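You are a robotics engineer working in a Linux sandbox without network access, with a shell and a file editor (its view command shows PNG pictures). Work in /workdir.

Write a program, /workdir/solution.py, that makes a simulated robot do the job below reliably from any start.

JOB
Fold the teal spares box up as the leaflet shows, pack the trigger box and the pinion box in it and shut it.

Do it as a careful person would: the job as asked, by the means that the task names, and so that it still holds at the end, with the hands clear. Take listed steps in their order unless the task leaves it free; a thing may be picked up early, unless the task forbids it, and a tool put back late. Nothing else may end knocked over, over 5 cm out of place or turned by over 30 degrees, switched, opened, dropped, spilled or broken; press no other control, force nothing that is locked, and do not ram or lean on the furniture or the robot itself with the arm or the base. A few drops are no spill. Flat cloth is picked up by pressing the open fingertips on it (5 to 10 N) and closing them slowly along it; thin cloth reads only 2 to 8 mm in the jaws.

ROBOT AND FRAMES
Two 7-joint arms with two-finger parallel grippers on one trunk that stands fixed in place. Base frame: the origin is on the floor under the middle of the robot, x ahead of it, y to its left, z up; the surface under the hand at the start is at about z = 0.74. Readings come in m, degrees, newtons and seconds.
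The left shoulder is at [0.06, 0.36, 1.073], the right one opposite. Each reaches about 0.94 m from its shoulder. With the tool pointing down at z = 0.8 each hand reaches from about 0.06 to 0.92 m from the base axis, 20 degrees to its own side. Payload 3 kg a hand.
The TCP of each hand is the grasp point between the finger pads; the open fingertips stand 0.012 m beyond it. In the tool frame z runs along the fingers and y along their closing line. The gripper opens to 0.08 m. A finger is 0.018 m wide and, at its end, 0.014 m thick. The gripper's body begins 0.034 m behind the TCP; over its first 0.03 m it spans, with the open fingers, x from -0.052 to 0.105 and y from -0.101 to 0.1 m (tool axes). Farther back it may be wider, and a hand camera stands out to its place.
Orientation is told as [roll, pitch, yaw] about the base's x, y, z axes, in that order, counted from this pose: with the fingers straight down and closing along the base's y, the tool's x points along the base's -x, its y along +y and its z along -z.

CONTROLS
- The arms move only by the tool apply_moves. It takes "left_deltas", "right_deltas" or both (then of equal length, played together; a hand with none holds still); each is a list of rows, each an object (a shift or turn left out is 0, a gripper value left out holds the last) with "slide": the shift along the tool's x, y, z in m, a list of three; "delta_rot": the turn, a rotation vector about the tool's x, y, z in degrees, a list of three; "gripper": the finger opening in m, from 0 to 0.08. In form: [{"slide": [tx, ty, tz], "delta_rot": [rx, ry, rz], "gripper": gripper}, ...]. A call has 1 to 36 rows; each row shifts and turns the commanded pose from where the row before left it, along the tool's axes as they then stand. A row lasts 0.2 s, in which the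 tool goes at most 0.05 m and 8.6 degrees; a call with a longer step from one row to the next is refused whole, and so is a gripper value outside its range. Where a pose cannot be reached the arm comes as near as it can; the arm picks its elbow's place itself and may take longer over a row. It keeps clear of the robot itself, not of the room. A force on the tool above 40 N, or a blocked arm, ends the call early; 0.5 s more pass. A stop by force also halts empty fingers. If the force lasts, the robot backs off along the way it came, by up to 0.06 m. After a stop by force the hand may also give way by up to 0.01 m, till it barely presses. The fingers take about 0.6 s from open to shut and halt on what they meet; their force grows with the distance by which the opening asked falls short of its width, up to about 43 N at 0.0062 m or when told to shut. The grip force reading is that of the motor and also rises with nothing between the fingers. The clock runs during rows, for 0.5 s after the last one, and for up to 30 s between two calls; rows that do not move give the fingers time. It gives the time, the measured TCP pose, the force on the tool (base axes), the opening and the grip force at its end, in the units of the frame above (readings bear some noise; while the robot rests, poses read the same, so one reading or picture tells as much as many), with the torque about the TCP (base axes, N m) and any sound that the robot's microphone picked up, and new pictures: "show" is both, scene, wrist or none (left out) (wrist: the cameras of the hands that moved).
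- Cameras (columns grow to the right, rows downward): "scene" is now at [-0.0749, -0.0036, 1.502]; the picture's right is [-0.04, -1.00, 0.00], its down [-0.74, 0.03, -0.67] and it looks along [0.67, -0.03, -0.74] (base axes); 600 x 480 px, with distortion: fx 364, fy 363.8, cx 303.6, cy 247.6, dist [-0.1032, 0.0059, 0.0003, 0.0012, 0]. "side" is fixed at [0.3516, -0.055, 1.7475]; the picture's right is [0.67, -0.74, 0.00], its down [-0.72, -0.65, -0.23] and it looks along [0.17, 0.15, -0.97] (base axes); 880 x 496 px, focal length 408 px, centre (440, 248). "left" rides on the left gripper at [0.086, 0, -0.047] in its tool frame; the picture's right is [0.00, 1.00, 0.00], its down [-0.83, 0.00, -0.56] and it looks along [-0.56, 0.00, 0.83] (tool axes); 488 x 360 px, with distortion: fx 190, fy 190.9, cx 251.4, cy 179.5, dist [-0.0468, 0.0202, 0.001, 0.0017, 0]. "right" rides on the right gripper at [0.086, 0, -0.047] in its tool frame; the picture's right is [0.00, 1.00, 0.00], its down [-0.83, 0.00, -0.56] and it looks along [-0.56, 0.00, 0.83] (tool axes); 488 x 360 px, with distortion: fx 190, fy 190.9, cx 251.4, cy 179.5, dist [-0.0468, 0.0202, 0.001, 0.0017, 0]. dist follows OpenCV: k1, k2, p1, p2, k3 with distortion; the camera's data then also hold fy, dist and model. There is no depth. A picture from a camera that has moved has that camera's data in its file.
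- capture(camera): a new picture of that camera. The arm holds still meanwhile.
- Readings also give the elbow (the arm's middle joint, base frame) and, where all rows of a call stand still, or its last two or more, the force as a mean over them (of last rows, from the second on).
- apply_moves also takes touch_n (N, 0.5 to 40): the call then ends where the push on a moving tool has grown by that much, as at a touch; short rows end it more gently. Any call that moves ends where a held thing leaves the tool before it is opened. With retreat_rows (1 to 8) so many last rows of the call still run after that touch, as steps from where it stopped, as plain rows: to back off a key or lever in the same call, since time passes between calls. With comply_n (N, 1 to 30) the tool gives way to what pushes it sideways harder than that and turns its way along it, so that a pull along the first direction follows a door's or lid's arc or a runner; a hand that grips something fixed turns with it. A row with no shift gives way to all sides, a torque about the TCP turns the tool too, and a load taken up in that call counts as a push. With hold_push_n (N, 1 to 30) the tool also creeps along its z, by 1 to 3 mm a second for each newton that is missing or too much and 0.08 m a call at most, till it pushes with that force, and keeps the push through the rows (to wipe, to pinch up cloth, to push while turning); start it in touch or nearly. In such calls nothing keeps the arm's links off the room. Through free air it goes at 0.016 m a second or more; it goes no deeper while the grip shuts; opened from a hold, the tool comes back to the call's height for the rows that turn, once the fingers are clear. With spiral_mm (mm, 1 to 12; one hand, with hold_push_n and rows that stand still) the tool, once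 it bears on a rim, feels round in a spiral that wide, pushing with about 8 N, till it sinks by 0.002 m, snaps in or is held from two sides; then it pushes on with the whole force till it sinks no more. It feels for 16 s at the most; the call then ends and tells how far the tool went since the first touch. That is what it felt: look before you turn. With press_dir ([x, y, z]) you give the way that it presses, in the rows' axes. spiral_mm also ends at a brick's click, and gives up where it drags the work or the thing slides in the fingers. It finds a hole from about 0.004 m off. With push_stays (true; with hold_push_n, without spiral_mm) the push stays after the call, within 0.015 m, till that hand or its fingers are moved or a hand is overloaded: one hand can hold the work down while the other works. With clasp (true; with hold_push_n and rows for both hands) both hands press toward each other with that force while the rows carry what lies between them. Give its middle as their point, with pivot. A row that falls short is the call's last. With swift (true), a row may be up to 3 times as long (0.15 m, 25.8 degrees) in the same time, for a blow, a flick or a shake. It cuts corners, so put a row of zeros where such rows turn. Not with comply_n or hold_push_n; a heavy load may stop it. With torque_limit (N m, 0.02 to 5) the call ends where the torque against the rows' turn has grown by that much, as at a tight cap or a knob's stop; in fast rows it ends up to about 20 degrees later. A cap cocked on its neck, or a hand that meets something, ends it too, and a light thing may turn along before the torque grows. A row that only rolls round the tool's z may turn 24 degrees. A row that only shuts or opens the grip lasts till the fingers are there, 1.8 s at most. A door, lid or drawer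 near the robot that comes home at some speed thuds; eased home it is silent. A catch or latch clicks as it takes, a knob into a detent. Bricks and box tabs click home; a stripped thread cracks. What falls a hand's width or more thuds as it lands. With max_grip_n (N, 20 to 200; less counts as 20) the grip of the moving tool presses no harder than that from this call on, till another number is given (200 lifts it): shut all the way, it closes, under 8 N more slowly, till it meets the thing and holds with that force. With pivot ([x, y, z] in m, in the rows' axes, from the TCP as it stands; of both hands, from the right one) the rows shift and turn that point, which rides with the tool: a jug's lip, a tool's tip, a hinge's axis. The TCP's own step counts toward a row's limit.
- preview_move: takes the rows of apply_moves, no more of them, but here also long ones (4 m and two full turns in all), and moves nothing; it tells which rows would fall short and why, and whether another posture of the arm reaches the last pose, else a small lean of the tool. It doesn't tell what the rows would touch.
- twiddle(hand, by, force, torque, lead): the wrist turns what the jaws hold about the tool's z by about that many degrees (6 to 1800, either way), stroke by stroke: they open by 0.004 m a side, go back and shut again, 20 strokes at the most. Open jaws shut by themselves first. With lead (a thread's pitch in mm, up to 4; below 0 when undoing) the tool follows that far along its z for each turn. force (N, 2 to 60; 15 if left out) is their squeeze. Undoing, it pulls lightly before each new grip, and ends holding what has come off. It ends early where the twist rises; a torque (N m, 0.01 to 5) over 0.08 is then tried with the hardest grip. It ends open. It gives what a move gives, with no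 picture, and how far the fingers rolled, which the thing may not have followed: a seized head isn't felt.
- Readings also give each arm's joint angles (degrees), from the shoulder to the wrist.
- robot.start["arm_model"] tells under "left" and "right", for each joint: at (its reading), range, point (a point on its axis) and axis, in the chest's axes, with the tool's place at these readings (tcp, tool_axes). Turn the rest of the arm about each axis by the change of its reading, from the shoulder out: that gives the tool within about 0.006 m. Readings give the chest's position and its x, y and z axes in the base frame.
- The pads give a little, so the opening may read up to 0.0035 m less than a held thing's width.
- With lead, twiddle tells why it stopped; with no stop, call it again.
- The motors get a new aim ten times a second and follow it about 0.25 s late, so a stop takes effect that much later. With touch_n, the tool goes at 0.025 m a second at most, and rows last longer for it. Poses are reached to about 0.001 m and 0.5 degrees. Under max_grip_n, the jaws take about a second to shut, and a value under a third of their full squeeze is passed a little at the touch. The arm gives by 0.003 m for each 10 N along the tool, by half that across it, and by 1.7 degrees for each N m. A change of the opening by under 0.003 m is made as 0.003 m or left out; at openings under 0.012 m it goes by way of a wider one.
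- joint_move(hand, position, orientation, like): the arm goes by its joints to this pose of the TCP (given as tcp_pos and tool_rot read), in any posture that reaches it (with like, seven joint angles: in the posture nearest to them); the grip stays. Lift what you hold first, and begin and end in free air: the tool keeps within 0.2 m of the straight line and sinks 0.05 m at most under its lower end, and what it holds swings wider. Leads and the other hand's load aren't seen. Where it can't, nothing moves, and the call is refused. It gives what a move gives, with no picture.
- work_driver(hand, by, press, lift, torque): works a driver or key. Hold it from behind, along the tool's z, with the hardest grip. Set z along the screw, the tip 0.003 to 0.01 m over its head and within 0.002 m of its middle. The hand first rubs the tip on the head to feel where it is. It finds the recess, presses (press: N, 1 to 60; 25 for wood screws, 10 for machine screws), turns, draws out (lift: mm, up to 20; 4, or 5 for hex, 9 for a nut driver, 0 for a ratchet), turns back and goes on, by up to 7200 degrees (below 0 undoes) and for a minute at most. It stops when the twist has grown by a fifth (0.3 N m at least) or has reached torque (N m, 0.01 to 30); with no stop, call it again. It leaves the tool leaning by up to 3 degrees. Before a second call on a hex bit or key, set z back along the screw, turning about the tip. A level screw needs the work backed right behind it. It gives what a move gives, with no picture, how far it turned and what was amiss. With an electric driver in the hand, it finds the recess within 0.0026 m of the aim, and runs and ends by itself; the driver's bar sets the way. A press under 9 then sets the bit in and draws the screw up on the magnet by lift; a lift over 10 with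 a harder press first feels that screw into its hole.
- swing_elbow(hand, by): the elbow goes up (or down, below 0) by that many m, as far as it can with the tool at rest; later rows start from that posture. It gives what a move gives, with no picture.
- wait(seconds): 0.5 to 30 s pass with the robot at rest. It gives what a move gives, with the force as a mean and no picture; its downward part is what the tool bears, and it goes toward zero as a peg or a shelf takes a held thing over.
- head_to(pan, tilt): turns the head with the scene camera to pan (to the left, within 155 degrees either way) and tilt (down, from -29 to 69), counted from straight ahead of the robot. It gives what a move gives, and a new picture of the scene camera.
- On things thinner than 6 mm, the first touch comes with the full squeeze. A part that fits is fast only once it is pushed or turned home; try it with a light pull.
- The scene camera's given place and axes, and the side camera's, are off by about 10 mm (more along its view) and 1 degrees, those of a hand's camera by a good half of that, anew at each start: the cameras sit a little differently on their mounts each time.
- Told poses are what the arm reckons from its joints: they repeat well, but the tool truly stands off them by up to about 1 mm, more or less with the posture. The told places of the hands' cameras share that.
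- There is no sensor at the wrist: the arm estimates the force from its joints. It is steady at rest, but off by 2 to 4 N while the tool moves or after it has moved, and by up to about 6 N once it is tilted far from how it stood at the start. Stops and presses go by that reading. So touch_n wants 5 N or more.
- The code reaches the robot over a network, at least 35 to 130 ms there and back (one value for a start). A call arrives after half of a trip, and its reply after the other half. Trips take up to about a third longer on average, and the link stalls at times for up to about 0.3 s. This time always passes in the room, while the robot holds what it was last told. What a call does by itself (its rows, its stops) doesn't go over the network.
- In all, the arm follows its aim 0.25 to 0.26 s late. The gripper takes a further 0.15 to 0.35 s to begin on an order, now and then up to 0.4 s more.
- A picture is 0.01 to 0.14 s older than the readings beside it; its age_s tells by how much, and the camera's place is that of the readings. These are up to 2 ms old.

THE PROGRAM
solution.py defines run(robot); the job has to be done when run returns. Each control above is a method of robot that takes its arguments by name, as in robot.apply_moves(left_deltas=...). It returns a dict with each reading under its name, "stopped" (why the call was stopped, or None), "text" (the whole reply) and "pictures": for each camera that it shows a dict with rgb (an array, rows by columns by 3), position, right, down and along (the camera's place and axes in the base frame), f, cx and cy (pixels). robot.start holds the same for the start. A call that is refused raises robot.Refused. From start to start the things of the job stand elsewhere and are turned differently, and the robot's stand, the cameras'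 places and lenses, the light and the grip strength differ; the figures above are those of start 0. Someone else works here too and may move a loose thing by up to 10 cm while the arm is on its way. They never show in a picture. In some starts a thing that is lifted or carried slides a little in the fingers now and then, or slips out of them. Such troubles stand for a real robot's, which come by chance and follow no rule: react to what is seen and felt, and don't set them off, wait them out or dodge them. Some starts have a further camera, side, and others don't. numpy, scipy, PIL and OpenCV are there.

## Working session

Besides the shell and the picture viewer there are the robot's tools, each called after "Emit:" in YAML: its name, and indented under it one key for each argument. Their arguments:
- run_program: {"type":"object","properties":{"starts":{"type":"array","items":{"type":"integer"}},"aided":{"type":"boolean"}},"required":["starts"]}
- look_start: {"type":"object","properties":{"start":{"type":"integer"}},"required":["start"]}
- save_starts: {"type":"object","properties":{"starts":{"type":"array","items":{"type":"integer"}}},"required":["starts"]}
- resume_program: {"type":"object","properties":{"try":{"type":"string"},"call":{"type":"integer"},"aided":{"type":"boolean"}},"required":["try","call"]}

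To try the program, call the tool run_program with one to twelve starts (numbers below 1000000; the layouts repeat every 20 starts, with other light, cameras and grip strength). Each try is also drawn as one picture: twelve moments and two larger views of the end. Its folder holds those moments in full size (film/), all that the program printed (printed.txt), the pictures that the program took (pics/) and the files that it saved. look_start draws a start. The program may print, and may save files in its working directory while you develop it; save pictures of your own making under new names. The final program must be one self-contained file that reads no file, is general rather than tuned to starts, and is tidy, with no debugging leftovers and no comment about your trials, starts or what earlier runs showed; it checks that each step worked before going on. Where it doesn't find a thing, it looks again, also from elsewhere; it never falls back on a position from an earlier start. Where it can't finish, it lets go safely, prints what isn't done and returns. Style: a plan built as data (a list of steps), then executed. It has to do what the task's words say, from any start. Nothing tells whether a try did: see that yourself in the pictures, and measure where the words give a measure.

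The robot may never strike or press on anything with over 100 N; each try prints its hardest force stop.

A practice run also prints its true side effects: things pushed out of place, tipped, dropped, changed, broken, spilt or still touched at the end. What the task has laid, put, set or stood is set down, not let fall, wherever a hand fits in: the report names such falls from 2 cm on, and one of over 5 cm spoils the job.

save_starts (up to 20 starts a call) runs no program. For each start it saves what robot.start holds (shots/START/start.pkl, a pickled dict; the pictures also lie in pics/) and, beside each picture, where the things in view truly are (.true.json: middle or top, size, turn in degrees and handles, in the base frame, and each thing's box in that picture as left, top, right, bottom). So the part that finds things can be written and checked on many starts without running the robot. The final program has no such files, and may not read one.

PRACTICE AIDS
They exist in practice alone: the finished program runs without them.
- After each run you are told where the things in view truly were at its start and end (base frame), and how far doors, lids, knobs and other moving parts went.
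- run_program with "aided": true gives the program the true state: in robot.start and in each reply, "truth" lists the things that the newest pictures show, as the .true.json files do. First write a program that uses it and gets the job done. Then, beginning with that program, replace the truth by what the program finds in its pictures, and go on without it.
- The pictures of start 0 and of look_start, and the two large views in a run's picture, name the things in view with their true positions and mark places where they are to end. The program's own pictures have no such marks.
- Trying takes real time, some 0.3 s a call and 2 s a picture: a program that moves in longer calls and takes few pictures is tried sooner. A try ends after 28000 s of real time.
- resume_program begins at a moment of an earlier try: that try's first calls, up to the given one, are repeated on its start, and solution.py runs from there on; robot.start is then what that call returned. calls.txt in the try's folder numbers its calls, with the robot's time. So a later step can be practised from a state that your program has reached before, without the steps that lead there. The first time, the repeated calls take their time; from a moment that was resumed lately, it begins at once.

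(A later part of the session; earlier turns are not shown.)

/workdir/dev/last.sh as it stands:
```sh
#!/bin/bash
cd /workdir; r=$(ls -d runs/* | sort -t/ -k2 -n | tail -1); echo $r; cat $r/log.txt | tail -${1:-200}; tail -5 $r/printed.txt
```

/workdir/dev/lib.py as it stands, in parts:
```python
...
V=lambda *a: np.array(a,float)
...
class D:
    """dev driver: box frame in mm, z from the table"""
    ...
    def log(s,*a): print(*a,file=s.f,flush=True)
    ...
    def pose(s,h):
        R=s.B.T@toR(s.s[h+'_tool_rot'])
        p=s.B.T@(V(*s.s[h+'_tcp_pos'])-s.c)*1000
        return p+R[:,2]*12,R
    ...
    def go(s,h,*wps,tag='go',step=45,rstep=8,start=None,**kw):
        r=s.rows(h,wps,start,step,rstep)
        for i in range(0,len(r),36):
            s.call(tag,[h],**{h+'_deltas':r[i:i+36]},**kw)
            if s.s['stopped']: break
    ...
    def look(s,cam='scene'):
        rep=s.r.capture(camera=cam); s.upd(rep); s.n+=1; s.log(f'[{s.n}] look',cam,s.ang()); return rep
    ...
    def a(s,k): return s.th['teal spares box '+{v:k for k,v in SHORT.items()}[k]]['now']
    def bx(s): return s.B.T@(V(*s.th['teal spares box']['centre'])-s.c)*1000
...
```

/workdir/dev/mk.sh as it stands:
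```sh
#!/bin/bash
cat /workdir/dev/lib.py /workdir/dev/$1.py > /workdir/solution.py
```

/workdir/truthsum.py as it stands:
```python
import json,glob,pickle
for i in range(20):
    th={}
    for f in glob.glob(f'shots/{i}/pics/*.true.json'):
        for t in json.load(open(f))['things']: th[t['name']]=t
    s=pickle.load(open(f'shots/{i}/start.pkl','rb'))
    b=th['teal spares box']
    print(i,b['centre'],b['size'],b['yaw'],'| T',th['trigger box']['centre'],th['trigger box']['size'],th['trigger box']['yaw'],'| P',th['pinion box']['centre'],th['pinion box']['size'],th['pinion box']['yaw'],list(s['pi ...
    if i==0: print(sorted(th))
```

```bash
cd /workdir && ls pics runs start0/pics; python truthsum.py; cat runs/017*/log.txt | cut -c1-220
```

```text
pics:
lay.png
leaf0.png
r0.png
r1.png
sheet0.png
sheet12.png
sheet18.png
sheet6.png

runs:
002_start5
003_start13
004_start13
005_start13
006_start13
007_start13
008_start13
009_start13
010_start13
011_start13
012_start13
013_start13
014_start13
015_start4
016_start4
017_start4
018_start4

start0/pics:
000_left.json
000_left.png
000_right.json
000_right.png
000_scene.json
000_scene.png
000_side.json
000_side.png
0 [0.639, 0.081, 0.741] [0.183, 0.163, 0.003] 34.0 | T [0.681, -0.219, 0.754] [0.075, 0.045, 0.028] 104.0 | P [0.541, -0.186, 0.756] [0.05, 0.04, 0.032] -83.0 ['scene', 'right', 'left', 'side'] [-0.0, 0.0001, 1.0731]
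['pinion box', 'teal spares box', 'teal spares box back wall', 'teal spares box inner wall', 'teal spares box inside', 'teal spares box left back ear', 'teal spares box left front ear', 'teal spares box left lid wing', 'teal spares box left side', 'teal spares box lid', 'teal spares box lid flap', 'teal spares box right back ear', 'teal spares box right lid wing', 'teal spares box right side', 'teal spares box wall top', 'trigger box']
1 [0.552, 0.228, 0.741] [0.183, 0.163, 0.003] 40.0 | T [0.606, -0.194, 0.754] [0.075, 0.045, 0.028] 155.0 | P [0.668, -0.111, 0.756] [0.05, 0.04, 0.032] -96.0 ['scene', 'right', 'left', 'side'] [0.0, 0.0001, 1.073]
2 [0.487, 0.17, 0.741] [0.183, 0.163, 0.003] 28.0 | T [0.577, -0.062, 0.754] [0.075, 0.045, 0.028] -75.0 | P [0.424, -0.129, 0.756] [0.05, 0.04, 0.032] -20.0 ['scene', 'right', 'left', 'side'] [-0.0001, 0.0, 1.0729]
3 [0.487, 0.151, 0.741] [0.183, 0.163, 0.003] 34.0 | T [0.748, -0.103, 0.754] [0.075, 0.045, 0.028] -35.0 | P [0.63, -0.184, 0.756] [0.05, 0.04, 0.032] 55.0 ['scene', 'right', 'left', 'side'] [0.0, 0.0001, 1.073]
4 [0.438, 0.151, 0.741] [0.183, 0.163, 0.003] -6.0 | T [0.652, -0.145, 0.754] [0.075, 0.045, 0.028] 145.0 | P [0.555, -0.101, 0.756] [0.05, 0.04, 0.032] 27.0 ['scene', 'right', 'left', 'side'] [-0.0, 0.0, 1.0731]
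5 [0.45, 0.083, 0.741] [0.183, 0.163, 0.003] -6.0 | T [0.538, -0.16, 0.754] [0.075, 0.045, 0.028] 42.0 | P [0.618, -0.225, 0.756] [0.05, 0.04, 0.032] 93.0 ['scene', 'right', 'left', 'side'] [-0.0, 0.0, 1.073]
6 [0.479, 0.028, 0.741] [0.183, 0.163, 0.003] 12.0 | T [0.502, -0.266, 0.754] [0.075, 0.045, 0.028] 10.0 | P [0.54, -0.185, 0.756] [0.05, 0.04, 0.032] 118.0 ['scene', 'right', 'left', 'side'] [-0.0001, 0.0002, 1.0729]
7 [0.457, 0.115, 0.741] [0.183, 0.163, 0.003] 20.0 | T [0.722, -0.102, 0.754] [0.075, 0.045, 0.028] -140.0 | P [0.513, -0.166, 0.756] [0.05, 0.04, 0.032] -108.0 ['scene', 'right', 'left', 'side'] [-0.0001, -0.0001, 1.0731]
8 [0.447, 0.072, 0.741] [0.183, 0.163, 0.003] -11.0 | T [0.687, -0.098, 0.754] [0.075, 0.045, 0.028] -43.0 | P [0.533, -0.199, 0.756] [0.05, 0.04, 0.032] -24.0 ['scene', 'right', 'left', 'side'] [0.0001, 0.0001, 1.0731]
9 [0.469, 0.008, 0.741] [0.183, 0.163, 0.003] -8.0 | T [0.528, -0.239, 0.754] [0.075, 0.045, 0.028] 97.0 | P [0.439, -0.253, 0.756] [0.05, 0.04, 0.032] -52.0 ['scene', 'right', 'left', 'side'] [0.0, 0.0001, 1.0732]
10 [0.463, 0.072, 0.741] [0.183, 0.163, 0.003] 15.0 | T [0.646, -0.1, 0.754] [0.075, 0.045, 0.028] 157.0 | P [0.525, -0.241, 0.756] [0.05, 0.04, 0.032] -139.0 ['scene', 'right', 'left', 'side'] [0.0001, -0.0001, 1.0728]
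11 [0.509, 0.161, 0.741] [0.183, 0.163, 0.003] -5.0 | T [0.479, -0.107, 0.754] [0.075, 0.045, 0.028] 168.0 | P [0.619, -0.173, 0.756] [0.05, 0.04, 0.032] 55.0 ['scene', 'right', 'left', 'side'] [-0.0001, 0.0001, 1.0731]
12 [0.48, 0.099, 0.741] [0.183, 0.163, 0.003] 9.0 | T [0.498, -0.173, 0.754] [0.075, 0.045, 0.028] -168.0 | P [0.648, -0.092, 0.756] [0.05, 0.04, 0.032] -38.0 ['scene', 'right', 'left', 'side'] [-0.0001, 0.0, 1.0728]
13 [0.518, 0.062, 0.741] [0.183, 0.163, 0.003] 1.0 | T [0.41, -0.211, 0.754] [0.075, 0.045, 0.028] 143.0 | P [0.589, -0.161, 0.756] [0.05, 0.04, 0.032] 9.0 ['scene', 'right', 'left', 'side'] [-0.0, 0.0001, 1.0729]
14 [0.518, 0.091, 0.741] [0.183, 0.163, 0.003] 9.0 | T [0.633, -0.313, 0.754] [0.075, 0.045, 0.028] -109.0 | P [0.617, -0.157, 0.756] [0.05, 0.04, 0.032] -104.0 ['scene', 'right', 'left', 'side'] [0.0001, 0.0001, 1.0731]
15 [0.504, 0.052, 0.741] [0.183, 0.163, 0.003] 13.0 | T [0.594, -0.252, 0.754] [0.075, 0.045, 0.028] -151.0 | P [0.418, -0.226, 0.756] [0.05, 0.04, 0.032] 70.0 ['scene', 'right', 'left', 'side'] [-0.0001, 0.0001, 1.073]
16 [0.477, 0.153, 0.741] [0.183, 0.163, 0.003] 25.0 | T [0.713, -0.186, 0.754] [0.075, 0.045, 0.028] 167.0 | P [0.538, -0.103, 0.756] [0.05, 0.04, 0.032] 35.0 ['scene', 'right', 'left', 'side'] [0.0, 0.0, 1.073]
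17 [0.575, 0.183, 0.741] [0.183, 0.163, 0.003] 33.0 | T [0.709, -0.16, 0.754] [0.075, 0.045, 0.028] 6.0 | P [0.591, -0.108, 0.756] [0.05, 0.04, 0.032] -32.0 ['scene', 'right', 'left', 'side'] [-0.0, -0.0001, 1.0727]
18 [0.551, 0.158, 0.741] [0.183, 0.163, 0.003] 20.0 | T [0.604, -0.081, 0.754] [0.075, 0.045, 0.028] -93.0 | P [0.452, -0.156, 0.756] [0.05, 0.04, 0.032] 101.0 ['scene', 'right', 'left', 'side'] [-0.0, 0.0, 1.073]
19 [0.583, 0.124, 0.741] [0.183, 0.163, 0.003] -1.0 | T [0.628, -0.288, 0.754] [0.075, 0.045, 0.028] 8.0 | P [0.593, -0.13, 0.756] [0.05, 0.04, 0.032] 122.0 ['scene', 'right', 'left', 'side'] [-0.0001, -0.0001, 1.073]
[1] go2: l (70.7 -0.2 150.9) F(1.9 1.1 1.0) g79.9 r (-200.1 -60.6 200.1) F(-0.8 -1.2 0.0) g79.9 box [0. 0. 1.] y-6.0 t0 
[2] tohold: l (40.2 -0.2 16.5) F(-0.8 1.5 3.0) g79.9 r (-200.3 -60.8 200.1) F(-1.3 -1.5 -1.0) g79.9 box [0. 0. 1.] y-6.0 t0 
[3] touch: l (40.3 -0.1 6.7) F(1.0 -0.3 2.1) g79.9 r (-200.1 -60.7 200.1) F(-1.2 -1.5 -1.0) g79.9 box [0. 0. 1.] y-6.0 t0  TOUCH
[4] hold: l (40.3 -0.1 6.2) F(-1.1 4.2 32.2) g79.9 r (-200.5 -60.8 200.2) F(-1.2 -1.5 -1.0) g79.9 box [0. 0. 1.] y-6.0 t0 
[5] go: l (40.3 -0.5 5.7) F(-1.5 3.3 33.3) g79.9 r (-151.8 -1.0 5.8) F(-1.5 -3.1 2.1) g79.9 box [0. 0. 1.] y-6.0 t0 
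[6] touch table: l (40.3 -0.5 5.8) F(-1.0 4.0 32.3) g79.9 r (-152.3 -0.6 0.5) F(-0.6 -1.8 2.5) g79.9 box [0. 0. 1.] y-6.0 t0  TOUCH
[7] touch edge: l (40.3 -0.6 5.8) F(-1.2 4.1 32.5) g79.9 r (-146.0 -0.6 1.6) F(-1.1 -0.8 0.5) g79.9 box [0. 0. 1.] y-6.0 t0  TOUCH
[8] lift: l (41.9 -0.4 5.9) F(3.1 2.7 29.2) g79.9 r (-137.1 -0.7 24.5) F(-14.9 -2.4 2.0) g79.9 box [1. 0. 1.] y-6.0 t0 LS30
[9] back: l (41.9 -0.4 5.9) F(2.5 2.8 30.0) g79.9 r (-148.8 -0.0 20.0) F(-0.3 -1.1 1.1) g79.9 box [1. 0. 1.] y-6.0 t0 LS9
[10] push 90: l (41.9 -0.5 5.9) F(2.9 2.4 29.9) g79.9 r (-101.7 0.4 38.2) F(-7.7 -1.6 3.0) g79.9 box [ 1. -1.  1.] y-6.0 t0 LS88
[11] back: l (41.9 -0.5 5.9) F(3.0 2.5 29.2) g79.9 r (-156.7 0.0 35.5) F(0.6 -1.3 0.5) g79.9 box [ 1. -1.  1.] y-6.0 t0 LS44
[12] push 110: l (41.9 -0.5 5.9) F(2.6 2.5 30.2) g79.9 r (-89.0 0.3 35.7) F(-7.8 -0.0 1.6) g79.9 box [ 1. -1.  1.] y-6.0 t0 LS108
[13] back: l (41.9 -0.5 5.9) F(3.0 2.0 29.2) g79.9 r (-156.8 0.4 36.1) F(0.6 -0.4 -0.2) g79.9 box [ 1. -1.  1.] y-6.0 t0 LS54
[14] push 130: l (41.9 -0.5 5.9) F(2.7 2.4 29.8) g79.9 r (-78.2 0.0 30.5) F(-6.3 0.0 1.4) g79.9 box [ 1. -1.  1.] y-6.0 t0 LS128
[15] back: l (41.9 -0.6 5.9) F(3.0 2.0 29.2) g79.9 r (-157.0 0.0 35.2) F(-1.2 -2.2 1.5) g79.9 box [ 1. -1.  1.] y-6.0 t0 LS64
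[16] push 150: l (42.0 -0.6 5.8) F(3.1 2.4 29.6) g79.9 r (-72.5 -0.4 24.7) F(-12.3 -5.3 11.4) g79.9 box [ 1. -1.  1.] y-6.0 t0 LS141 LFE-11 LBE-11
[17] back: l (41.9 -0.6 5.9) F(3.0 2.5 28.9) g79.9 r (-157.2 -0.4 35.6) F(-0.2 -1.1 2.0) g79.9 box [ 1. -1.  1.] y-6.0 t0 LS71 LFE-2 LBE-2
[18] push 165: l (42.0 -0.6 5.8) F(3.8 2.7 28.8) g79.9 r (-69.8 0.1 21.7) F(-19.0 -10.2 23.4) g79.9 box [ 1. -1.  1.] y-6.0 t0 LS147 LFE-26 LBE-26
[19] back: l (41.9 -0.6 5.9) F(3.0 2.1 29.6) g79.9 r (-156.7 0.1 35.5) F(0.4 -0.3 1.5) g79.9 box [ 1. -1.  1.] y-6.0 t0 LS76 LFE-14 LBE-14
[20] push 165: l (42.0 -0.6 5.8) F(3.9 2.5 28.9) g79.9 r (-69.4 -0.1 20.4) F(-16.3 -10.7 21.9) g79.9 box [ 1. -1.  1.] y-6.0 t0 LS150 LFE-35 LBE-35
[21] back: l (42.0 -0.6 5.9) F(3.3 2.2 28.6) g79.9 r (-157.0 0.0 35.7) F(0.1 0.7 0.5) g79.9 box [ 1. -1.  1.] y-6.0 t0 LS80 LFE-19 LBE-19
[22] push 175: l (42.8 -0.2 6.2) F(0.5 0.4 5.5) g79.9 r (-67.0 0.7 21.4) F(-1.9 -0.1 6.4) g79.9 box [5. 1. 1.] y-6.0 t0 LS148 LFE-38 LBE-38 STOP row 10 (right hand): the force on the tool passed its limit at 44 N (the re
[23] back: l (42.8 -0.2 6.2) F(0.0 0.0 6.2) g79.9 r (-155.4 -0.5 34.0) F(-0.1 -1.2 0.3) g79.9 box [5. 1. 1.] y-6.0 t0 LS83 LFE-26 LBE-26
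[24] wait: l (42.9 -0.3 6.2) F(0.0 -0.2 6.2) g79.9 r (-155.1 -0.6 33.8) F(0.0 -1.2 0.5) g79.9 box [5. 1. 1.] y-6.0 t0 LS83 LFE-26 LBE-26
[25] look side box [5. 1. 1.] y-6.0 t0 LS83 LFE-26 LBE-26
```

View /workdir/start0/pics/000_side.png

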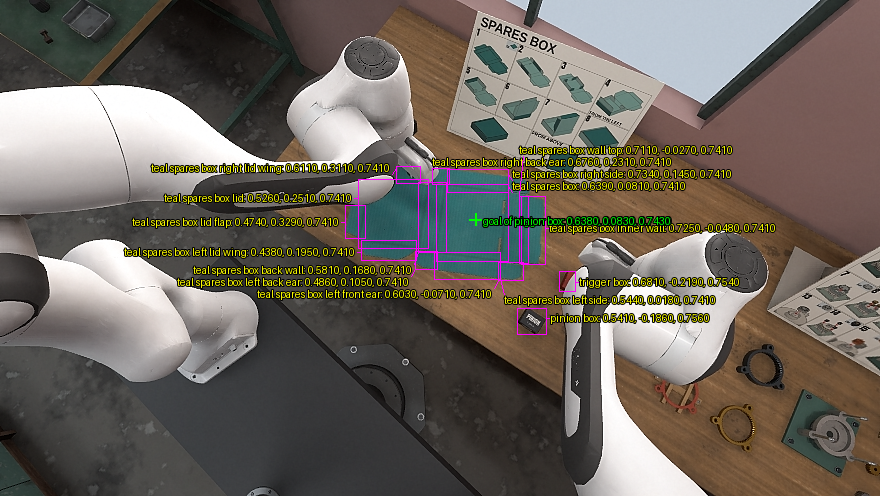

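View /workdir/pics/leaf0.png

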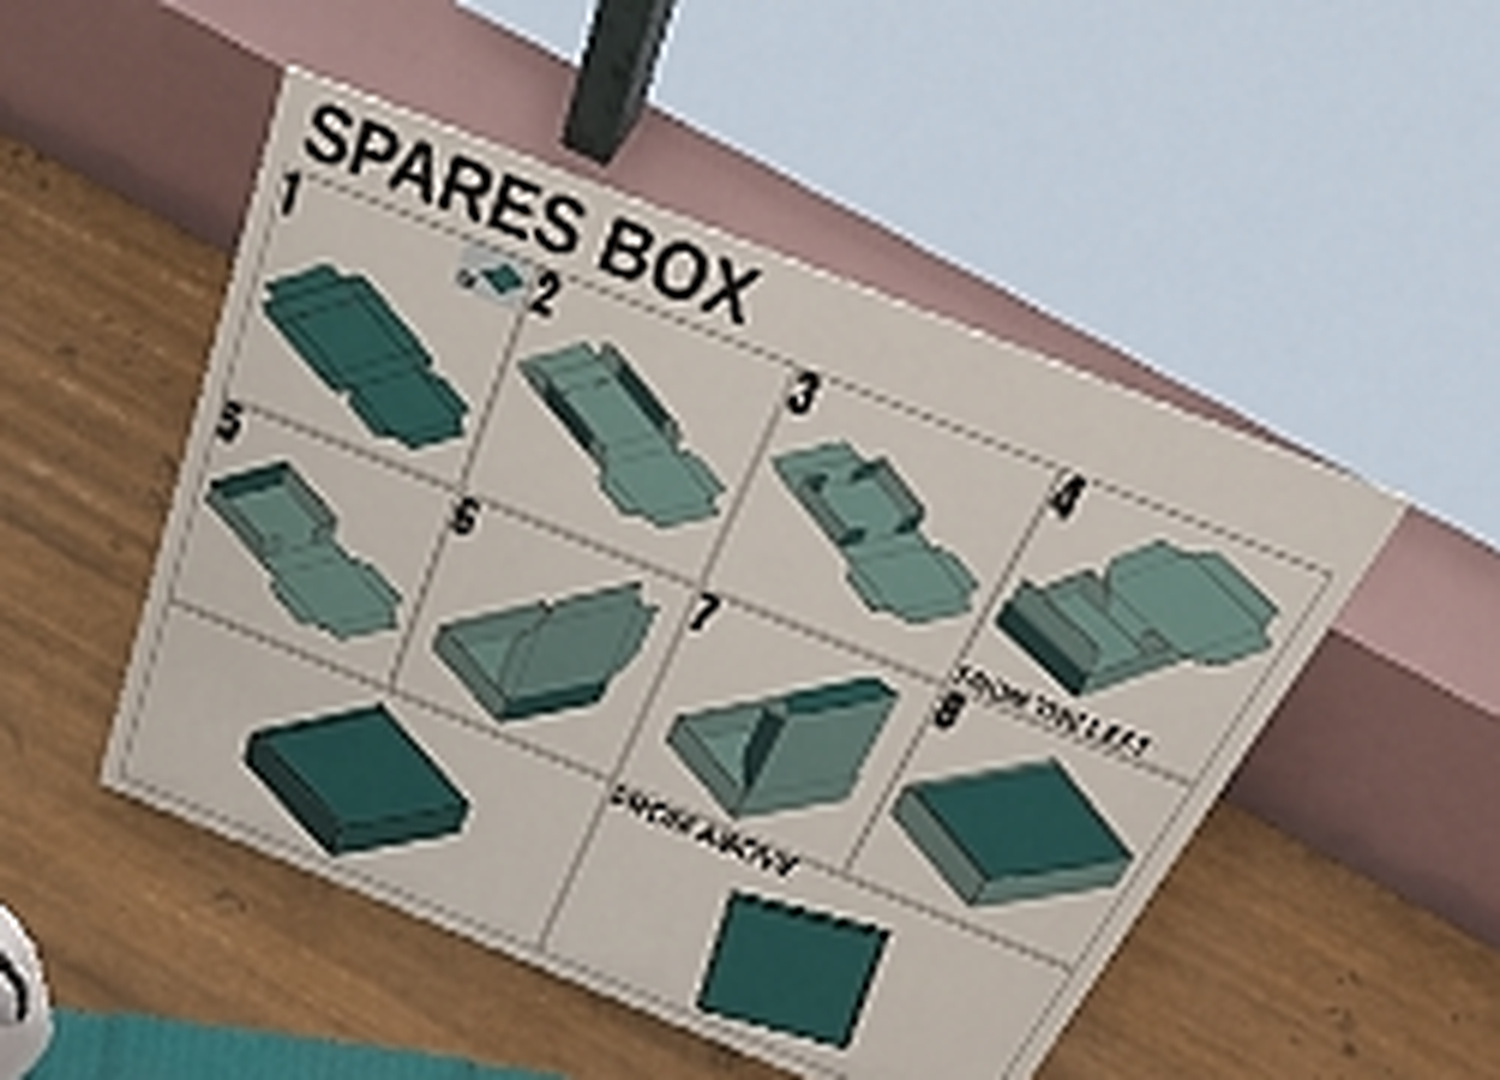

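View /workdir/pics/lay.png

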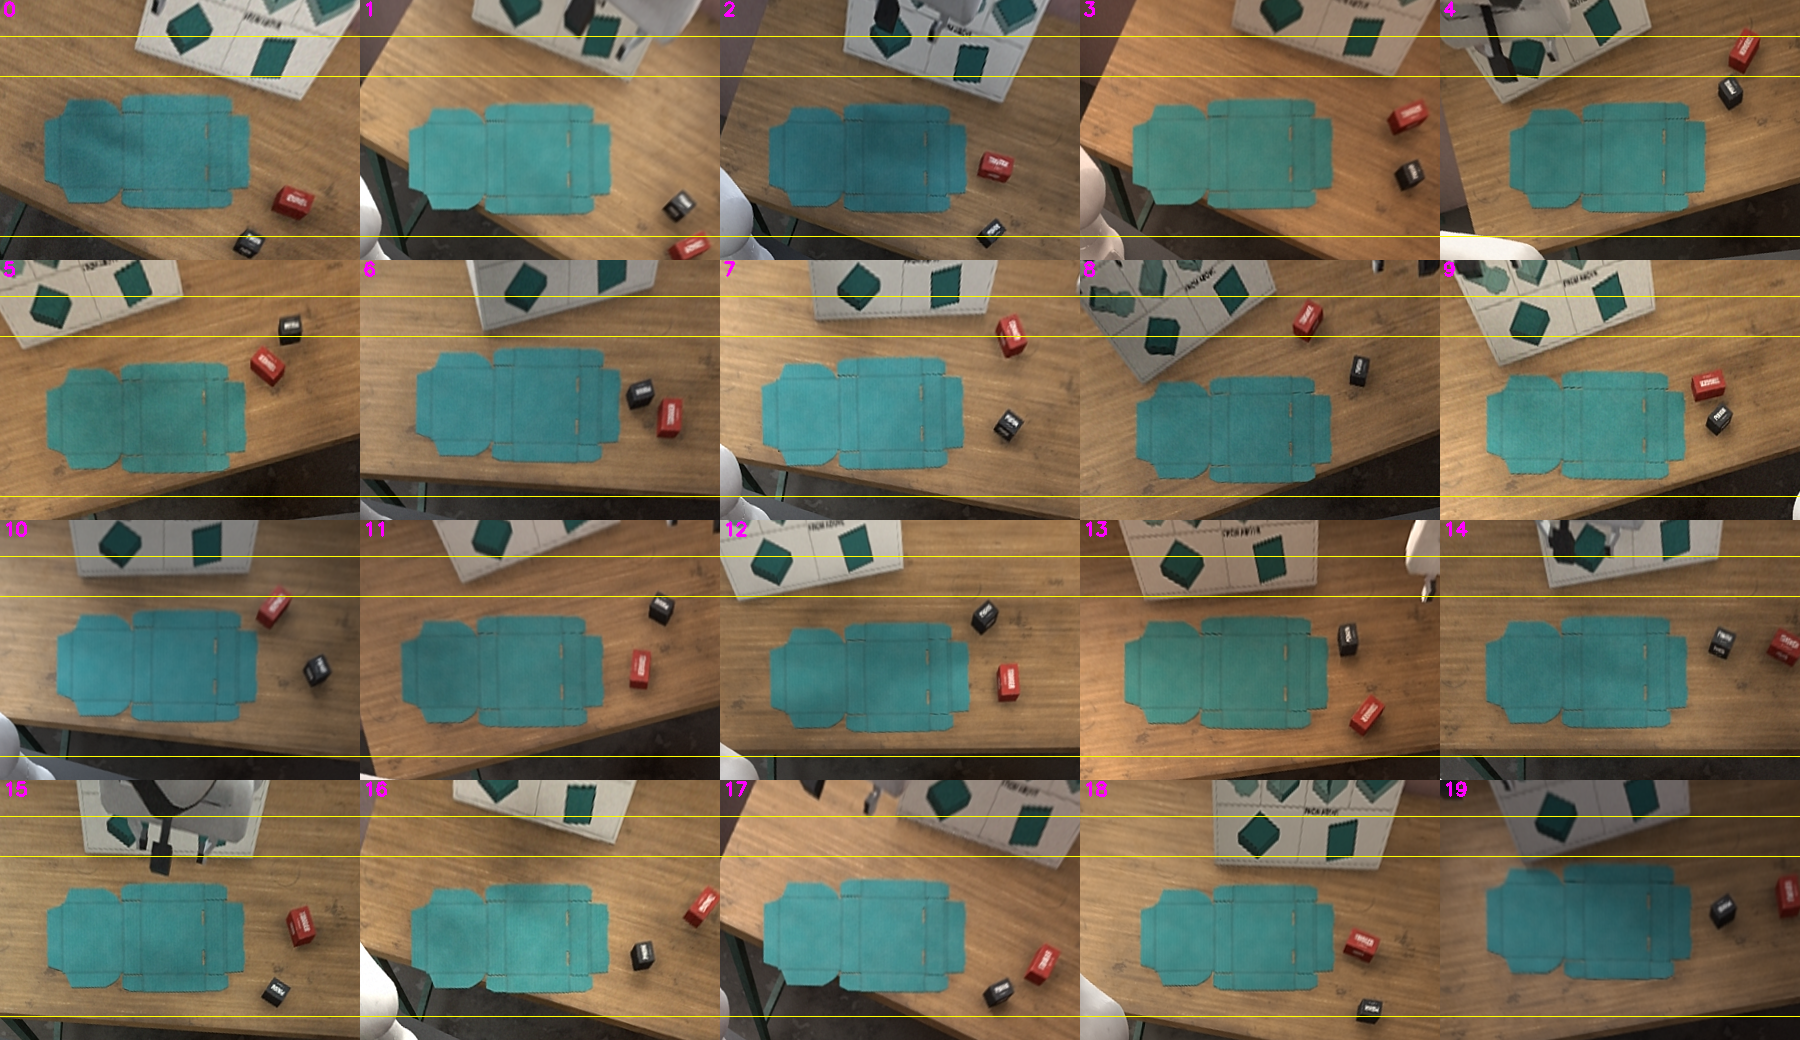

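```bash
cd /workdir && cat > dev/e8.py <<'EOF'
Z=V(0,0,1)
def lean(u,th,cam):
    """tool leaning inward (against u) by th, closing axis along u, camera toward cam"""
    t=np.radians(th); z=-np.cos(t)*Z+np.sin(t)*u
    x=V(*cam); return np.stack([x,np.cross(z,x),z],1)
def onehand(d,h,H,u,L,cam,plan,depth=7):
    dd=80-L-4
    def W(th,w,dz=0,du=0):
        t=np.radians(th); e=np.cos(t)*u+np.sin(t)*Z
        P=H+d.bx()*V(1,1,0)*0-(dd+14)*u+z0*Z
        return (P+(14+w/2)*e+dz*Z+du*u,lean(u,th,cam),w)
    z0=3
    d.go(h,W(0,80,60),tag='over'); d.go(h,W(0,80,8),tag='over')
    d.go(h,W(0,80,-6),touch_n=6,step=2,tag='touch')
    z0=d.pose(h)[0][2]
    for k,(th,w0,w1) in enumerate(plan):
        d.go(h,W(0,80,-depth),tag='press',step=3)
        d.go(h,W(0,w0,-depth),W(0,w0,-depth),W(0,w0,-depth),W(0,w0,-depth),tag='pinch')
        d.log(d.s[h+'_gripper_force'],d.s[h+'_tool_rot'],d.s[h+'_torque'])
        for f in (.33,.66,1):
            w=w0+(w1-w0)*f*f
            d.go(h,W(th*f,w,-depth),tag=f'rot {th*f:.0f} w{w:.0f}',rstep=3)
            d.log(d.s[h+'_gripper_force'],d.s[h+'_tool_rot'],d.s[h+'_torque'])
        d.go(h,W(th,80,-depth),W(th,80,-depth),W(th,80,-depth),tag='open')
        d.go(h,W(0,80,-2),tag='back')
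def run(robot):
    d=D(robot)
    d.go('left',((0,250,250),None))
    onehand(d,'right',V(-91.5,0,0),V(-1,0,0),45.5,(0,-1,0),[(22,72,65),(22,70,52)])
    d.look('side')
EOF
dev/mk.sh e8
```

```text
(no output)
```

Emit:
run_program:
  starts: [14]
  aided: true

```text
start 14: the program ran to its end; ended at 26 s after 19 calls; force stops 0; side effects: spares box is still touched; picture: runs/019_start14/film.png
truly, at the start (base frame, m): teal spares box middle [0.518, 0.091, 0.741], turned 9.0 degrees; trigger box middle [0.633, -0.313, 0.754], turned -109.0 degrees; teal spares box inside top [0.518, 0.093, 0.743], turned 9.0 degrees; pinion box middle [0.617, -0.157, 0.756], turned -104.0 degrees; teal spares box back wall middle [0.502, 0.194, 0.741], turned to -0.0 degrees (shut 90.0, open 0.0); teal spares box left side middle [0.406, 0.073, 0.741], turned to 0.0 degrees (shut 90.0, open 0.0); teal spares box left back ear middle [0.389, 0.175, 0.741], turned to 0.0 degrees (shut 90.0, open 0.0); teal spares box right side middle [0.631, 0.109, 0.741], turned to 0.0 degrees (shut 90.0, open 0.0); teal spares box right back ear middle [0.614, 0.212, 0.741], turned to 0.0 degrees (shut 90.0, open 0.0); teal spares box lid middle [0.486, 0.292, 0.741], turned to 0.0 degrees (shut 90.0, open 0.0); teal spares box front wall middle [0.535, -0.012, 0.741], turned to -0.0 degrees (shut 90.0, open 0.0); teal spares box wall top middle [0.539, -0.037, 0.741], turned to -0.0 degrees (shut 90.0, open 0.0); teal spares box left lid wing middle [0.382, 0.278, 0.741], turned to 0.0 degrees (shut 90.0, open 0.0); teal spares box left front ear middle [0.423, -0.033, 0.741], turned to -0.0 degrees (shut 90.0, open 0.0); teal spares box right lid wing middle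 [0.588, 0.311, 0.741], turned to 0.0 degrees (shut 90.0, open 0.0); teal spares box right front ear middle [0.648, 0.004, 0.741], turned to -0.0 degrees (shut 90.0, open 0.0)
truly, at the end (base frame, m): teal spares box middle [0.523, 0.093, 0.741], turned 9.0 degrees; trigger box middle [0.633, -0.313, 0.754], turned -109.0 degrees; teal spares box inside top [0.522, 0.095, 0.743], turned 9.0 degrees; pinion box middle [0.617, -0.157, 0.756], turned -104.0 degrees; teal spares box left side middle [0.41, 0.075, 0.742], turned to 0.4 degrees (shut 90.0, open 0.0); teal spares box left back ear middle [0.394, 0.178, 0.742], turned to 0.1 degrees (shut 90.0, open 0.0); teal spares box left front ear middle [0.427, -0.03, 0.742], turned to 0.0 degrees (shut 90.0, open 0.0); teal spares box front wall middle [0.539, -0.01, 0.742], turned to 0.0 degrees (shut 90.0, open 0.0); teal spares box back wall middle [0.506, 0.196, 0.741], turned to 0.0 degrees (shut 90.0, open 0.0); teal spares box wall top middle [0.543, -0.035, 0.742], turned to -0.0 degrees (shut 90.0, open 0.0); teal spares box inner wall middle [0.547, -0.06, 0.742], turned to -0.0 degrees (shut 90.0, open 0.0); teal spares box left lid wing middle [0.387, 0.281, 0.742], turned to 0.1 degrees (shut 90.0, open 0.0); teal spares box right side middle [0.635, 0.111, 0.742], turned to 0.2 degrees (shut 90.0, open 0.0); teal spares box lid middle [0.491, 0.294, 0.741], turned to -0.0 degrees (shut 90.0, open 0.0); teal spares box right back ear middle [0.619, 0.214, 0.742], turned to 0.3 degrees (shut 90.0, open 0.0); teal spares box right front ear middle [0.652, 0.006, 0.742], turned to 0.1 degrees (shut 90.0, open 0.0)
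truly, parts that move: teal spares box back wall turns from 90 (shut) to 0 (open) degrees: -0 at the start, -0 to 0.1 on the way, 0 at the end; teal spares box left side turns from 90 (shut) to 0 (open) degrees: 0 at the start, 0 to 0.4 on the way, 0.4 at the end; teal spares box left back ear turns from 90 (shut) to 0 (open) degrees: 0 at the start, 0 to 0.1 on the way, 0.1 at the end; teal spares box right side turns from 90 (shut) to 0 (open) degrees: 0 at the start, 0 to 0.2 on the way, 0.2 at the end; teal spares box right back ear turns from 90 (shut) to 0 (open) degrees: 0 at the start, 0 to 0.3 on the way, 0.3 at the end; teal spares box lid turns from 90 (shut) to 0 (open) degrees: 0 at the start, -0.1 to 0 on the way, -0 at the end; teal spares box front wall turns from 90 (shut) to 0 (open) degrees: -0 at the start, -0 to 0.1 on the way, 0 at the end; teal spares box wall top turns from 90 (shut) to 0 (open) degrees: -0 at the start, -0 to -0 on the way, -0 at the end
```

```bash
cd /workdir && dev/last.sh | cut -c1-200
```

```text
runs/019_start14
[1] go: l (-0.2 250.1 249.9) F(-2.0 0.3 1.3) g80.0 box [0. 0. 1.] y9.0 t0 
[2] over: r (-101.5 -1.1 64.1) F(-0.3 1.5 0.7) g80.0 box [0. 0. 1.] y9.0 t0 
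[3] over: r (-101.3 -0.4 12.0) F(-0.6 -0.7 2.0) g80.0 box [0. 0. 1.] y9.0 t0 
[4] touch: r (-100.5 -0.4 2.6) F(-1.8 -0.0 0.9) g80.0 box [ 1. -0.  1.] y9.0 t0  TOUCH
[5] press: r (-100.3 -0.3 2.2) F(-2.5 -6.6 14.0) g79.8 box [1. 1. 1.] y9.0 t0 
[6] pinch: r (-96.5 0.5 2.4) F(-5.8 -2.2 16.0) g73.5 box [3. 2. 1.] y9.0 t0 
4.4 [-0.5, 0.0, 98.9] [0.03, -0.93, -0.03]
[7] rot 7 w71: r (-95.4 0.3 7.6) F(-0.5 -1.4 12.7) g71.5 box [2. 2. 1.] y9.0 t0 
0.0 [6.5, -0.1, 99.1] [0.0, -0.64, 0.05]
[8] rot 15 w69: r (-93.1 0.7 13.5) F(-2.2 -2.6 10.4) g67.8 box [2. 2. 1.] y9.0 t0 
0.0 [14.1, -0.2, 99.1] [0.07, -0.4, 0.02]
[9] rot 22 w65: r (-89.7 0.5 18.6) F(-6.0 -1.6 14.0) g63.5 box [1. 2. 1.] y9.0 t0 
0.0 [21.7, 0.0, 99.2] [0.07, -0.72, 0.01]
[10] open: r (-97.1 1.0 21.5) F(-4.8 -0.2 12.8) g78.0 box [1. 2. 1.] y9.0 t0 
[11] back: r (-101.5 -0.5 2.8) F(-1.4 -0.7 7.9) g79.5 box [3. 1. 1.] y9.0 t0 
[12] press: r (-101.1 -0.1 2.6) F(-4.3 -2.9 17.1) g78.8 box [3. 2. 1.] y9.0 t0 
[13] pinch: r (-95.8 0.8 2.4) F(-1.7 -1.0 15.3) g71.5 box [4. 2. 1.] y9.0 t0 
3.6 [-0.5, 0.0, 99.1] [-0.01, -0.67, -0.15]
[14] rot 7 w68: r (-93.9 0.9 7.6) F(-2.0 -0.9 13.5) g67.8 box [4. 2. 1.] y9.0 t0 
0.0 [6.8, 0.0, 99.1] [-0.04, -0.61, 0.06]
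[15] rot 15 w62: r (-91.1 1.0 12.7) F(-3.8 -1.0 13.2) g60.5 box [3. 2. 1.] y9.0 t0 
0.0 [14.3, -0.1, 99.2] [-0.08, -0.48, 0.1]
[16] rot 22 w52: r (-85.3 0.7 16.0) F(-6.8 -2.5 15.4) g49.3 box [2. 3. 1.] y9.0 t0 
0.1 [22.0, 0.1, 99.4] [-0.11, -0.44, -0.04]
[17] open: r (-97.4 1.4 21.2) F(-4.4 0.4 14.2) g78.3 box [4. 3. 1.] y9.0 t0 
[18] back: r (-101.3 0.0 2.8) F(-1.6 0.5 7.1) g80.0 box [5. 1. 1.] y9.0 t0 
[19] look side box [5. 1. 1.] y9.0 t0 
```

```bash
cd /workdir && cat > dev/e8.py <<'EOF'
Z=V(0,0,1)
def lean(u,th,cam):
    """tool leaning inward (against u) by th, closing axis along u, camera toward cam"""
    t=np.radians(th); z=-np.cos(t)*Z+np.sin(t)*u
    x=V(*cam); return np.stack([x,np.cross(z,x),z],1)
def onehand(d,h,H,u,L,cam,plan):
    dd=80-L-4
    def W(th,w,dz=0,du=0,g=None):
        t=np.radians(th); e=np.cos(t)*u+np.sin(t)*Z
        P=H+b*V(1,1,0)-(dd+14)*u+z0*Z
        return (P+(14+w/2)*e+dz*Z+du*u,lean(u,th,cam),w if g is None else g)
    z0=3; b=d.bx()
    d.go(h,W(0,80,60),tag='over'); d.go(h,W(0,80,8),tag='over')
    d.go(h,W(0,80,-6),touch_n=6,step=2,tag='touch')
    z0=d.pose(h)[0][2]
    L_=lambda: d.log('    ',d.s[h+'_gripper_force'],d.s[h+'_tool_rot'],d.s[h+'_torque'])
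    for k,(t0,depth,g0,th,w1,g1) in enumerate(plan):
        b=d.bx()
        d.go(h,W(t0,80,3),W(t0,80,-depth),tag='press',step=3); L_()
        d.go(h,*[W(t0,74,-depth,g=g0)]*4,tag='pinch'); L_()
        d.go(h,W(th/2,(74*3+w1)/4,-depth,g=g0),W(th,w1,-depth,g=g1),tag=f'rot {th:.0f}',rstep=6); L_()
        d.go(h,*[W(th,80,-depth)]*3,tag='open')
        d.go(h,W(0,80,5),tag='back')
        if d.a('LS')>4: break
def run(robot):
    d=D(robot)
    d.go('left',((0,250,250),None))
    onehand(d,'right',V(-91.5,0,0),V(-1,0,0),45.5,(0,-1,0),[(0,12,66,22,67,60),(-1.5,13,66,22,67,60),(-1.5,14,60,22,67,55),(-3,14,60,22,67,55)])
    d.look('side')
EOF
dev/mk.sh e8
```

```text
(no output)
```

Emit:
run_program:
  starts: [14]
  aided: true

```text
start 14: the program ran to its end; ended at 40 s after 25 calls; force stops 8, the hardest at 46 N; side effects: none; picture: runs/020_start14/film.png
truly, at the start (base frame, m): teal spares box middle [0.518, 0.091, 0.741], turned 9.0 degrees; trigger box middle [0.633, -0.313, 0.754], turned -109.0 degrees; teal spares box inside top [0.518, 0.093, 0.743], turned 9.0 degrees; pinion box middle [0.617, -0.157, 0.756], turned -104.0 degrees; teal spares box back wall middle [0.502, 0.194, 0.741], turned to -0.0 degrees (shut 90.0, open 0.0); teal spares box left side middle [0.406, 0.073, 0.741], turned to 0.0 degrees (shut 90.0, open 0.0); teal spares box left back ear middle [0.389, 0.175, 0.741], turned to 0.0 degrees (shut 90.0, open 0.0); teal spares box right side middle [0.631, 0.109, 0.741], turned to 0.0 degrees (shut 90.0, open 0.0); teal spares box right back ear middle [0.614, 0.212, 0.741], turned to 0.0 degrees (shut 90.0, open 0.0); teal spares box lid middle [0.486, 0.292, 0.741], turned to 0.0 degrees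 (shut 90.0, open 0.0); teal spares box front wall middle [0.535, -0.012, 0.741], turned to -0.0 degrees (shut 90.0, open 0.0); teal spares box wall top middle [0.539, -0.037, 0.741], turned to -0.0 degrees (shut 90.0, open 0.0); teal spares box left lid wing middle [0.382, 0.278, 0.741], turned to 0.0 degrees (shut 90.0, open 0.0); teal spares box left front ear middle [0.423, -0.033, 0.741], turned to -0.0 degrees (shut 90.0, open 0.0); teal spares box right lid wing middle [0.588, 0.311, 0.741], turned to 0.0 degrees (shut 90.0, open 0.0); teal spares box right front ear middle [0.648, 0.004, 0.741], turned to -0.0 degrees (shut 90.0, open 0.0)
truly, at the end (base frame, m): teal spares box middle [0.566, 0.108, 0.742], turned 11.0 degrees; trigger box middle [0.633, -0.313, 0.754], turned -109.0 degrees; teal spares box inside top [0.565, 0.11, 0.743], turned 11.0 degrees; pinion box middle [0.617, -0.157, 0.756], turned -104.0 degrees; teal spares box left side middle [0.454, 0.086, 0.742], turned to 0.6 degrees (shut 90.0, open 0.0); teal spares box left back ear middle [0.434, 0.187, 0.742], turned to 0.9 degrees (shut 90.0, open 0.0); teal spares box left front ear middle [0.475, -0.019, 0.742], turned to 0.7 degrees (shut 90.0, open 0.0); teal spares box back wall middle [0.545, 0.21, 0.742], turned to -0.0 degrees (shut 90.0, open 0.0); teal spares box front wall middle [0.586, 0.006, 0.742], turned to 0.1 degrees (shut 90.0, open 0.0); teal spares box wall top middle [0.591, -0.02, 0.742], turned to -0.1 degrees (shut 90.0, open 0.0); teal spares box inner wall middle [0.596, -0.044, 0.742], turned to -0.0 degrees (shut 90.0, open 0.0); teal spares box left lid wing middle [0.423, 0.29, 0.742], turned to 0.2 degrees (shut 90.0, open 0.0); teal spares box right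 side middle [0.678, 0.131, 0.742], turned to 0.5 degrees (shut 90.0, open 0.0); teal spares box lid middle [0.526, 0.307, 0.741], turned to 0.0 degrees (shut 90.0, open 0.0); teal spares box right back ear middle [0.657, 0.232, 0.742], turned to 0.5 degrees (shut 90.0, open 0.0); teal spares box right front ear middle [0.699, 0.026, 0.742], turned to 0.2 degrees (shut 90.0, open 0.0)
truly, parts that move: teal spares box back wall turns from 90 (shut) to 0 (open) degrees: -0 at the start, -0 to 0.3 on the way, -0 at the end; teal spares box left side turns from 90 (shut) to 0 (open) degrees: 0 at the start, 0 to 1.2 on the way, 0.6 at the end; teal spares box left back ear turns from 90 (shut) to 0 (open) degrees: 0 at the start, 0 to 0.9 on the way, 0.9 at the end; teal spares box right side turns from 90 (shut) to 0 (open) degrees: 0 at the start, 0 to 0.5 on the way, 0.5 at the end; teal spares box right back ear turns from 90 (shut) to 0 (open) degrees: 0 at the start, 0 to 0.5 on the way, 0.5 at the end; teal spares box lid turns from 90 (shut) to 0 (open) degrees: 0 at the start, -0.3 to 0 on the way, 0 at the end; teal spares box front wall turns from 90 (shut) to 0 (open) degrees: -0 at the start, -0 to 0.5 on the way, 0.1 at the end; teal spares box wall top turns from 90 (shut) to 0 (open) degrees: -0 at the start, -0.1 to -0 on the way, -0.1 at the end
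```

```bash
cd /workdir && dev/last.sh | cut -c1-200
```

```text
runs/020_start14
[1] go: l (-0.2 250.1 249.9) F(-2.0 0.3 1.3) g80.0 box [0. 0. 1.] y9.0 t0 
[2] over: r (-101.5 -1.1 64.1) F(-0.3 1.5 0.7) g80.0 box [0. 0. 1.] y9.0 t0 
[3] over: r (-101.3 -0.4 12.0) F(-0.6 -0.7 2.0) g80.0 box [0. 0. 1.] y9.0 t0 
[4] touch: r (-100.5 -0.4 2.6) F(-1.8 -0.0 0.9) g80.0 box [ 1. -0.  1.] y9.0 t0  TOUCH
[5] press: r (-100.0 0.5 1.9) F(-7.7 -5.9 23.8) g78.5 box [ 1. -0.  1.] y9.0 t0 
     0.1 [-1.2, -0.1, 98.9] [-0.02, -1.06, -0.06]
[6] pinch: r (-97.2 0.1 1.8) F(-1.0 -1.5 1.4) g80.0 box [6. 1. 1.] y10.0 t0 LS1 STOP row 3 (right hand): the force on the tool passed its limit at 40 N (the readings are from after the stop); the comm
     0.2 [-1.7, 0.0, 99.0] [0.07, -0.25, -0.06]
[7] rot 22: r (-90.7 1.8 16.3) F(-4.7 -2.8 19.6) g57.5 box [5. 2. 1.] y9.0 t0 LS1
     0.0 [20.9, -0.2, 99.1] [0.07, -0.49, -0.09]
[8] open: r (-97.2 2.8 19.1) F(-9.5 -1.2 23.2) g76.5 box [8. 3. 1.] y10.0 t0 LS1 LBE1
[9] back: r (-101.1 0.3 7.7) F(0.0 0.7 1.1) g79.5 box [9. 2. 1.] y10.0 t0 LS1 LBE1
[10] press: r (-92.0 2.6 1.5) F(-8.8 -6.7 33.1) g79.0 box [10.  1.  1.] y10.0 t0 LS1 LBE1
     0.0 [-1.6, 0.0, 98.8] [-0.33, -0.15, 0.06]
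[11] pinch: r (-91.5 3.6 2.1) F(-0.1 1.0 0.9) g70.5 box [13.  2.  1.] y10.0 t0 LS1 LBE1 STOP row 2 (right hand): the force on the tool passed its limit at 40 N (the readings are from after the stop); 
     1.4 [-1.6, -0.2, 98.7] [-0.07, -0.08, 0.19]
[12] rot 22: r (-81.3 3.7 15.9) F(-12.6 -1.0 23.4) g56.5 box [13.  3.  1.] y10.0 t0 LS1 LBE1
     0.0 [21.2, -0.3, 99.3] [0.09, -0.93, 0.18]
[13] open: r (-82.8 3.7 19.0) F(-1.9 -1.2 4.8) g65.0 box [18.  4.  1.] y10.0 t0 LS1 LBE1 STOP row 3 (right hand): the force on the tool passed its limit at 40 N (the readings are from after the stop);
[14] back: r (-93.2 0.9 5.4) F(0.1 -0.0 0.1) g80.0 box [22.  4.  2.] y10.0 t0 LS1 LBE1
[15] press: r (-80.5 4.1 1.3) F(-10.6 -9.0 37.7) g79.0 box [23.  3.  1.] y10.0 t0 LS1 LBE1
     0.1 [-1.6, 0.1, 99.1] [-0.24, -0.18, -0.02]
[16] pinch: r (-78.0 5.5 2.1) F(-1.5 0.9 2.3) g71.0 box [31.  5.  1.] y11.0 t0 LS1 RS0 LFE1 LBE1 FW0 STOP row 3 (right hand): the force on the tool passed its limit at 44 N (the readings are from afte
     2.2 [-2.1, 0.0, 99.2] [0.17, -0.23, 0.17]
[17] rot 22: r (-69.5 6.6 14.9) F(-11.3 -0.7 23.2) g51.5 box [30.  5.  1.] y10.0 t0 RS0 LFE1 LBE1 FW0
     0.0 [21.1, -0.2, 99.0] [0.1, -0.77, 0.18]
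[18] open: r (-72.1 7.6 20.1) F(0.6 1.6 2.2) g75.5 box [38.  7.  2.] y11.0 t0 LS0 LFE1 LBE1 RBE0 STOP row 3 (right hand): the force on the tool passed its limit at 40 N (the readings are from after th
[19] back: r (-80.3 2.2 3.8) F(-1.7 -1.2 0.9) g80.0 box [42.  5.  1.] y11.0 t0 LS0 LFE1 LBE1 RBE0
[20] press: r (-60.3 4.5 1.8) F(-2.1 -1.9 4.9) g80.0 box [50.  7.  1.] y12.0 t0 LS0 LFE1 LBE1 RBE0 STOP row 14 (right hand): the force on the tool passed its limit at 46 N (the readings are from after
     0.1 [-1.7, 0.4, 99.2] [0.08, -0.41, -0.1]
[21] pinch: r (-58.4 5.0 2.0) F(0.6 -0.4 6.5) g80.0 box [48.  9.  2.] y11.0 t0 LS1 LFE1 LBE1 RBE0 STOP row 2 (right hand): the force on the tool passed its limit at 45 N (the readings are from after t
     0.0 [-1.6, 0.5, 99.3] [0.13, -0.33, -0.1]
[22] rot 22: r (-47.2 6.4 14.8) F(-4.3 -3.4 23.4) g52.7 box [45.  9.  1.] y11.0 t0 LS1 LFE1 LBE1 RBE0
     0.0 [20.6, 0.1, 99.2] [-0.08, -0.55, 0.1]
[23] open: r (-53.1 6.7 19.4) F(-1.0 -0.4 7.0) g72.2 box [48. 10.  1.] y11.0 t0 LS1 RS0 LFE1 LBE1 RBE0 STOP row 3 (right hand): the force on the tool passed its limit at 43 N (the readings are from af
[24] back: r (-61.3 5.7 5.5) F(-2.6 -0.1 0.8) g80.0 box [50.  9.  2.] y11.0 t0 LS1 RS0 LFE1 LBE1 RBE0
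[25] look side box [50.  9.  2.] y11.0 t0 LS1 RS0 LFE1 LBE1 RBE0
```

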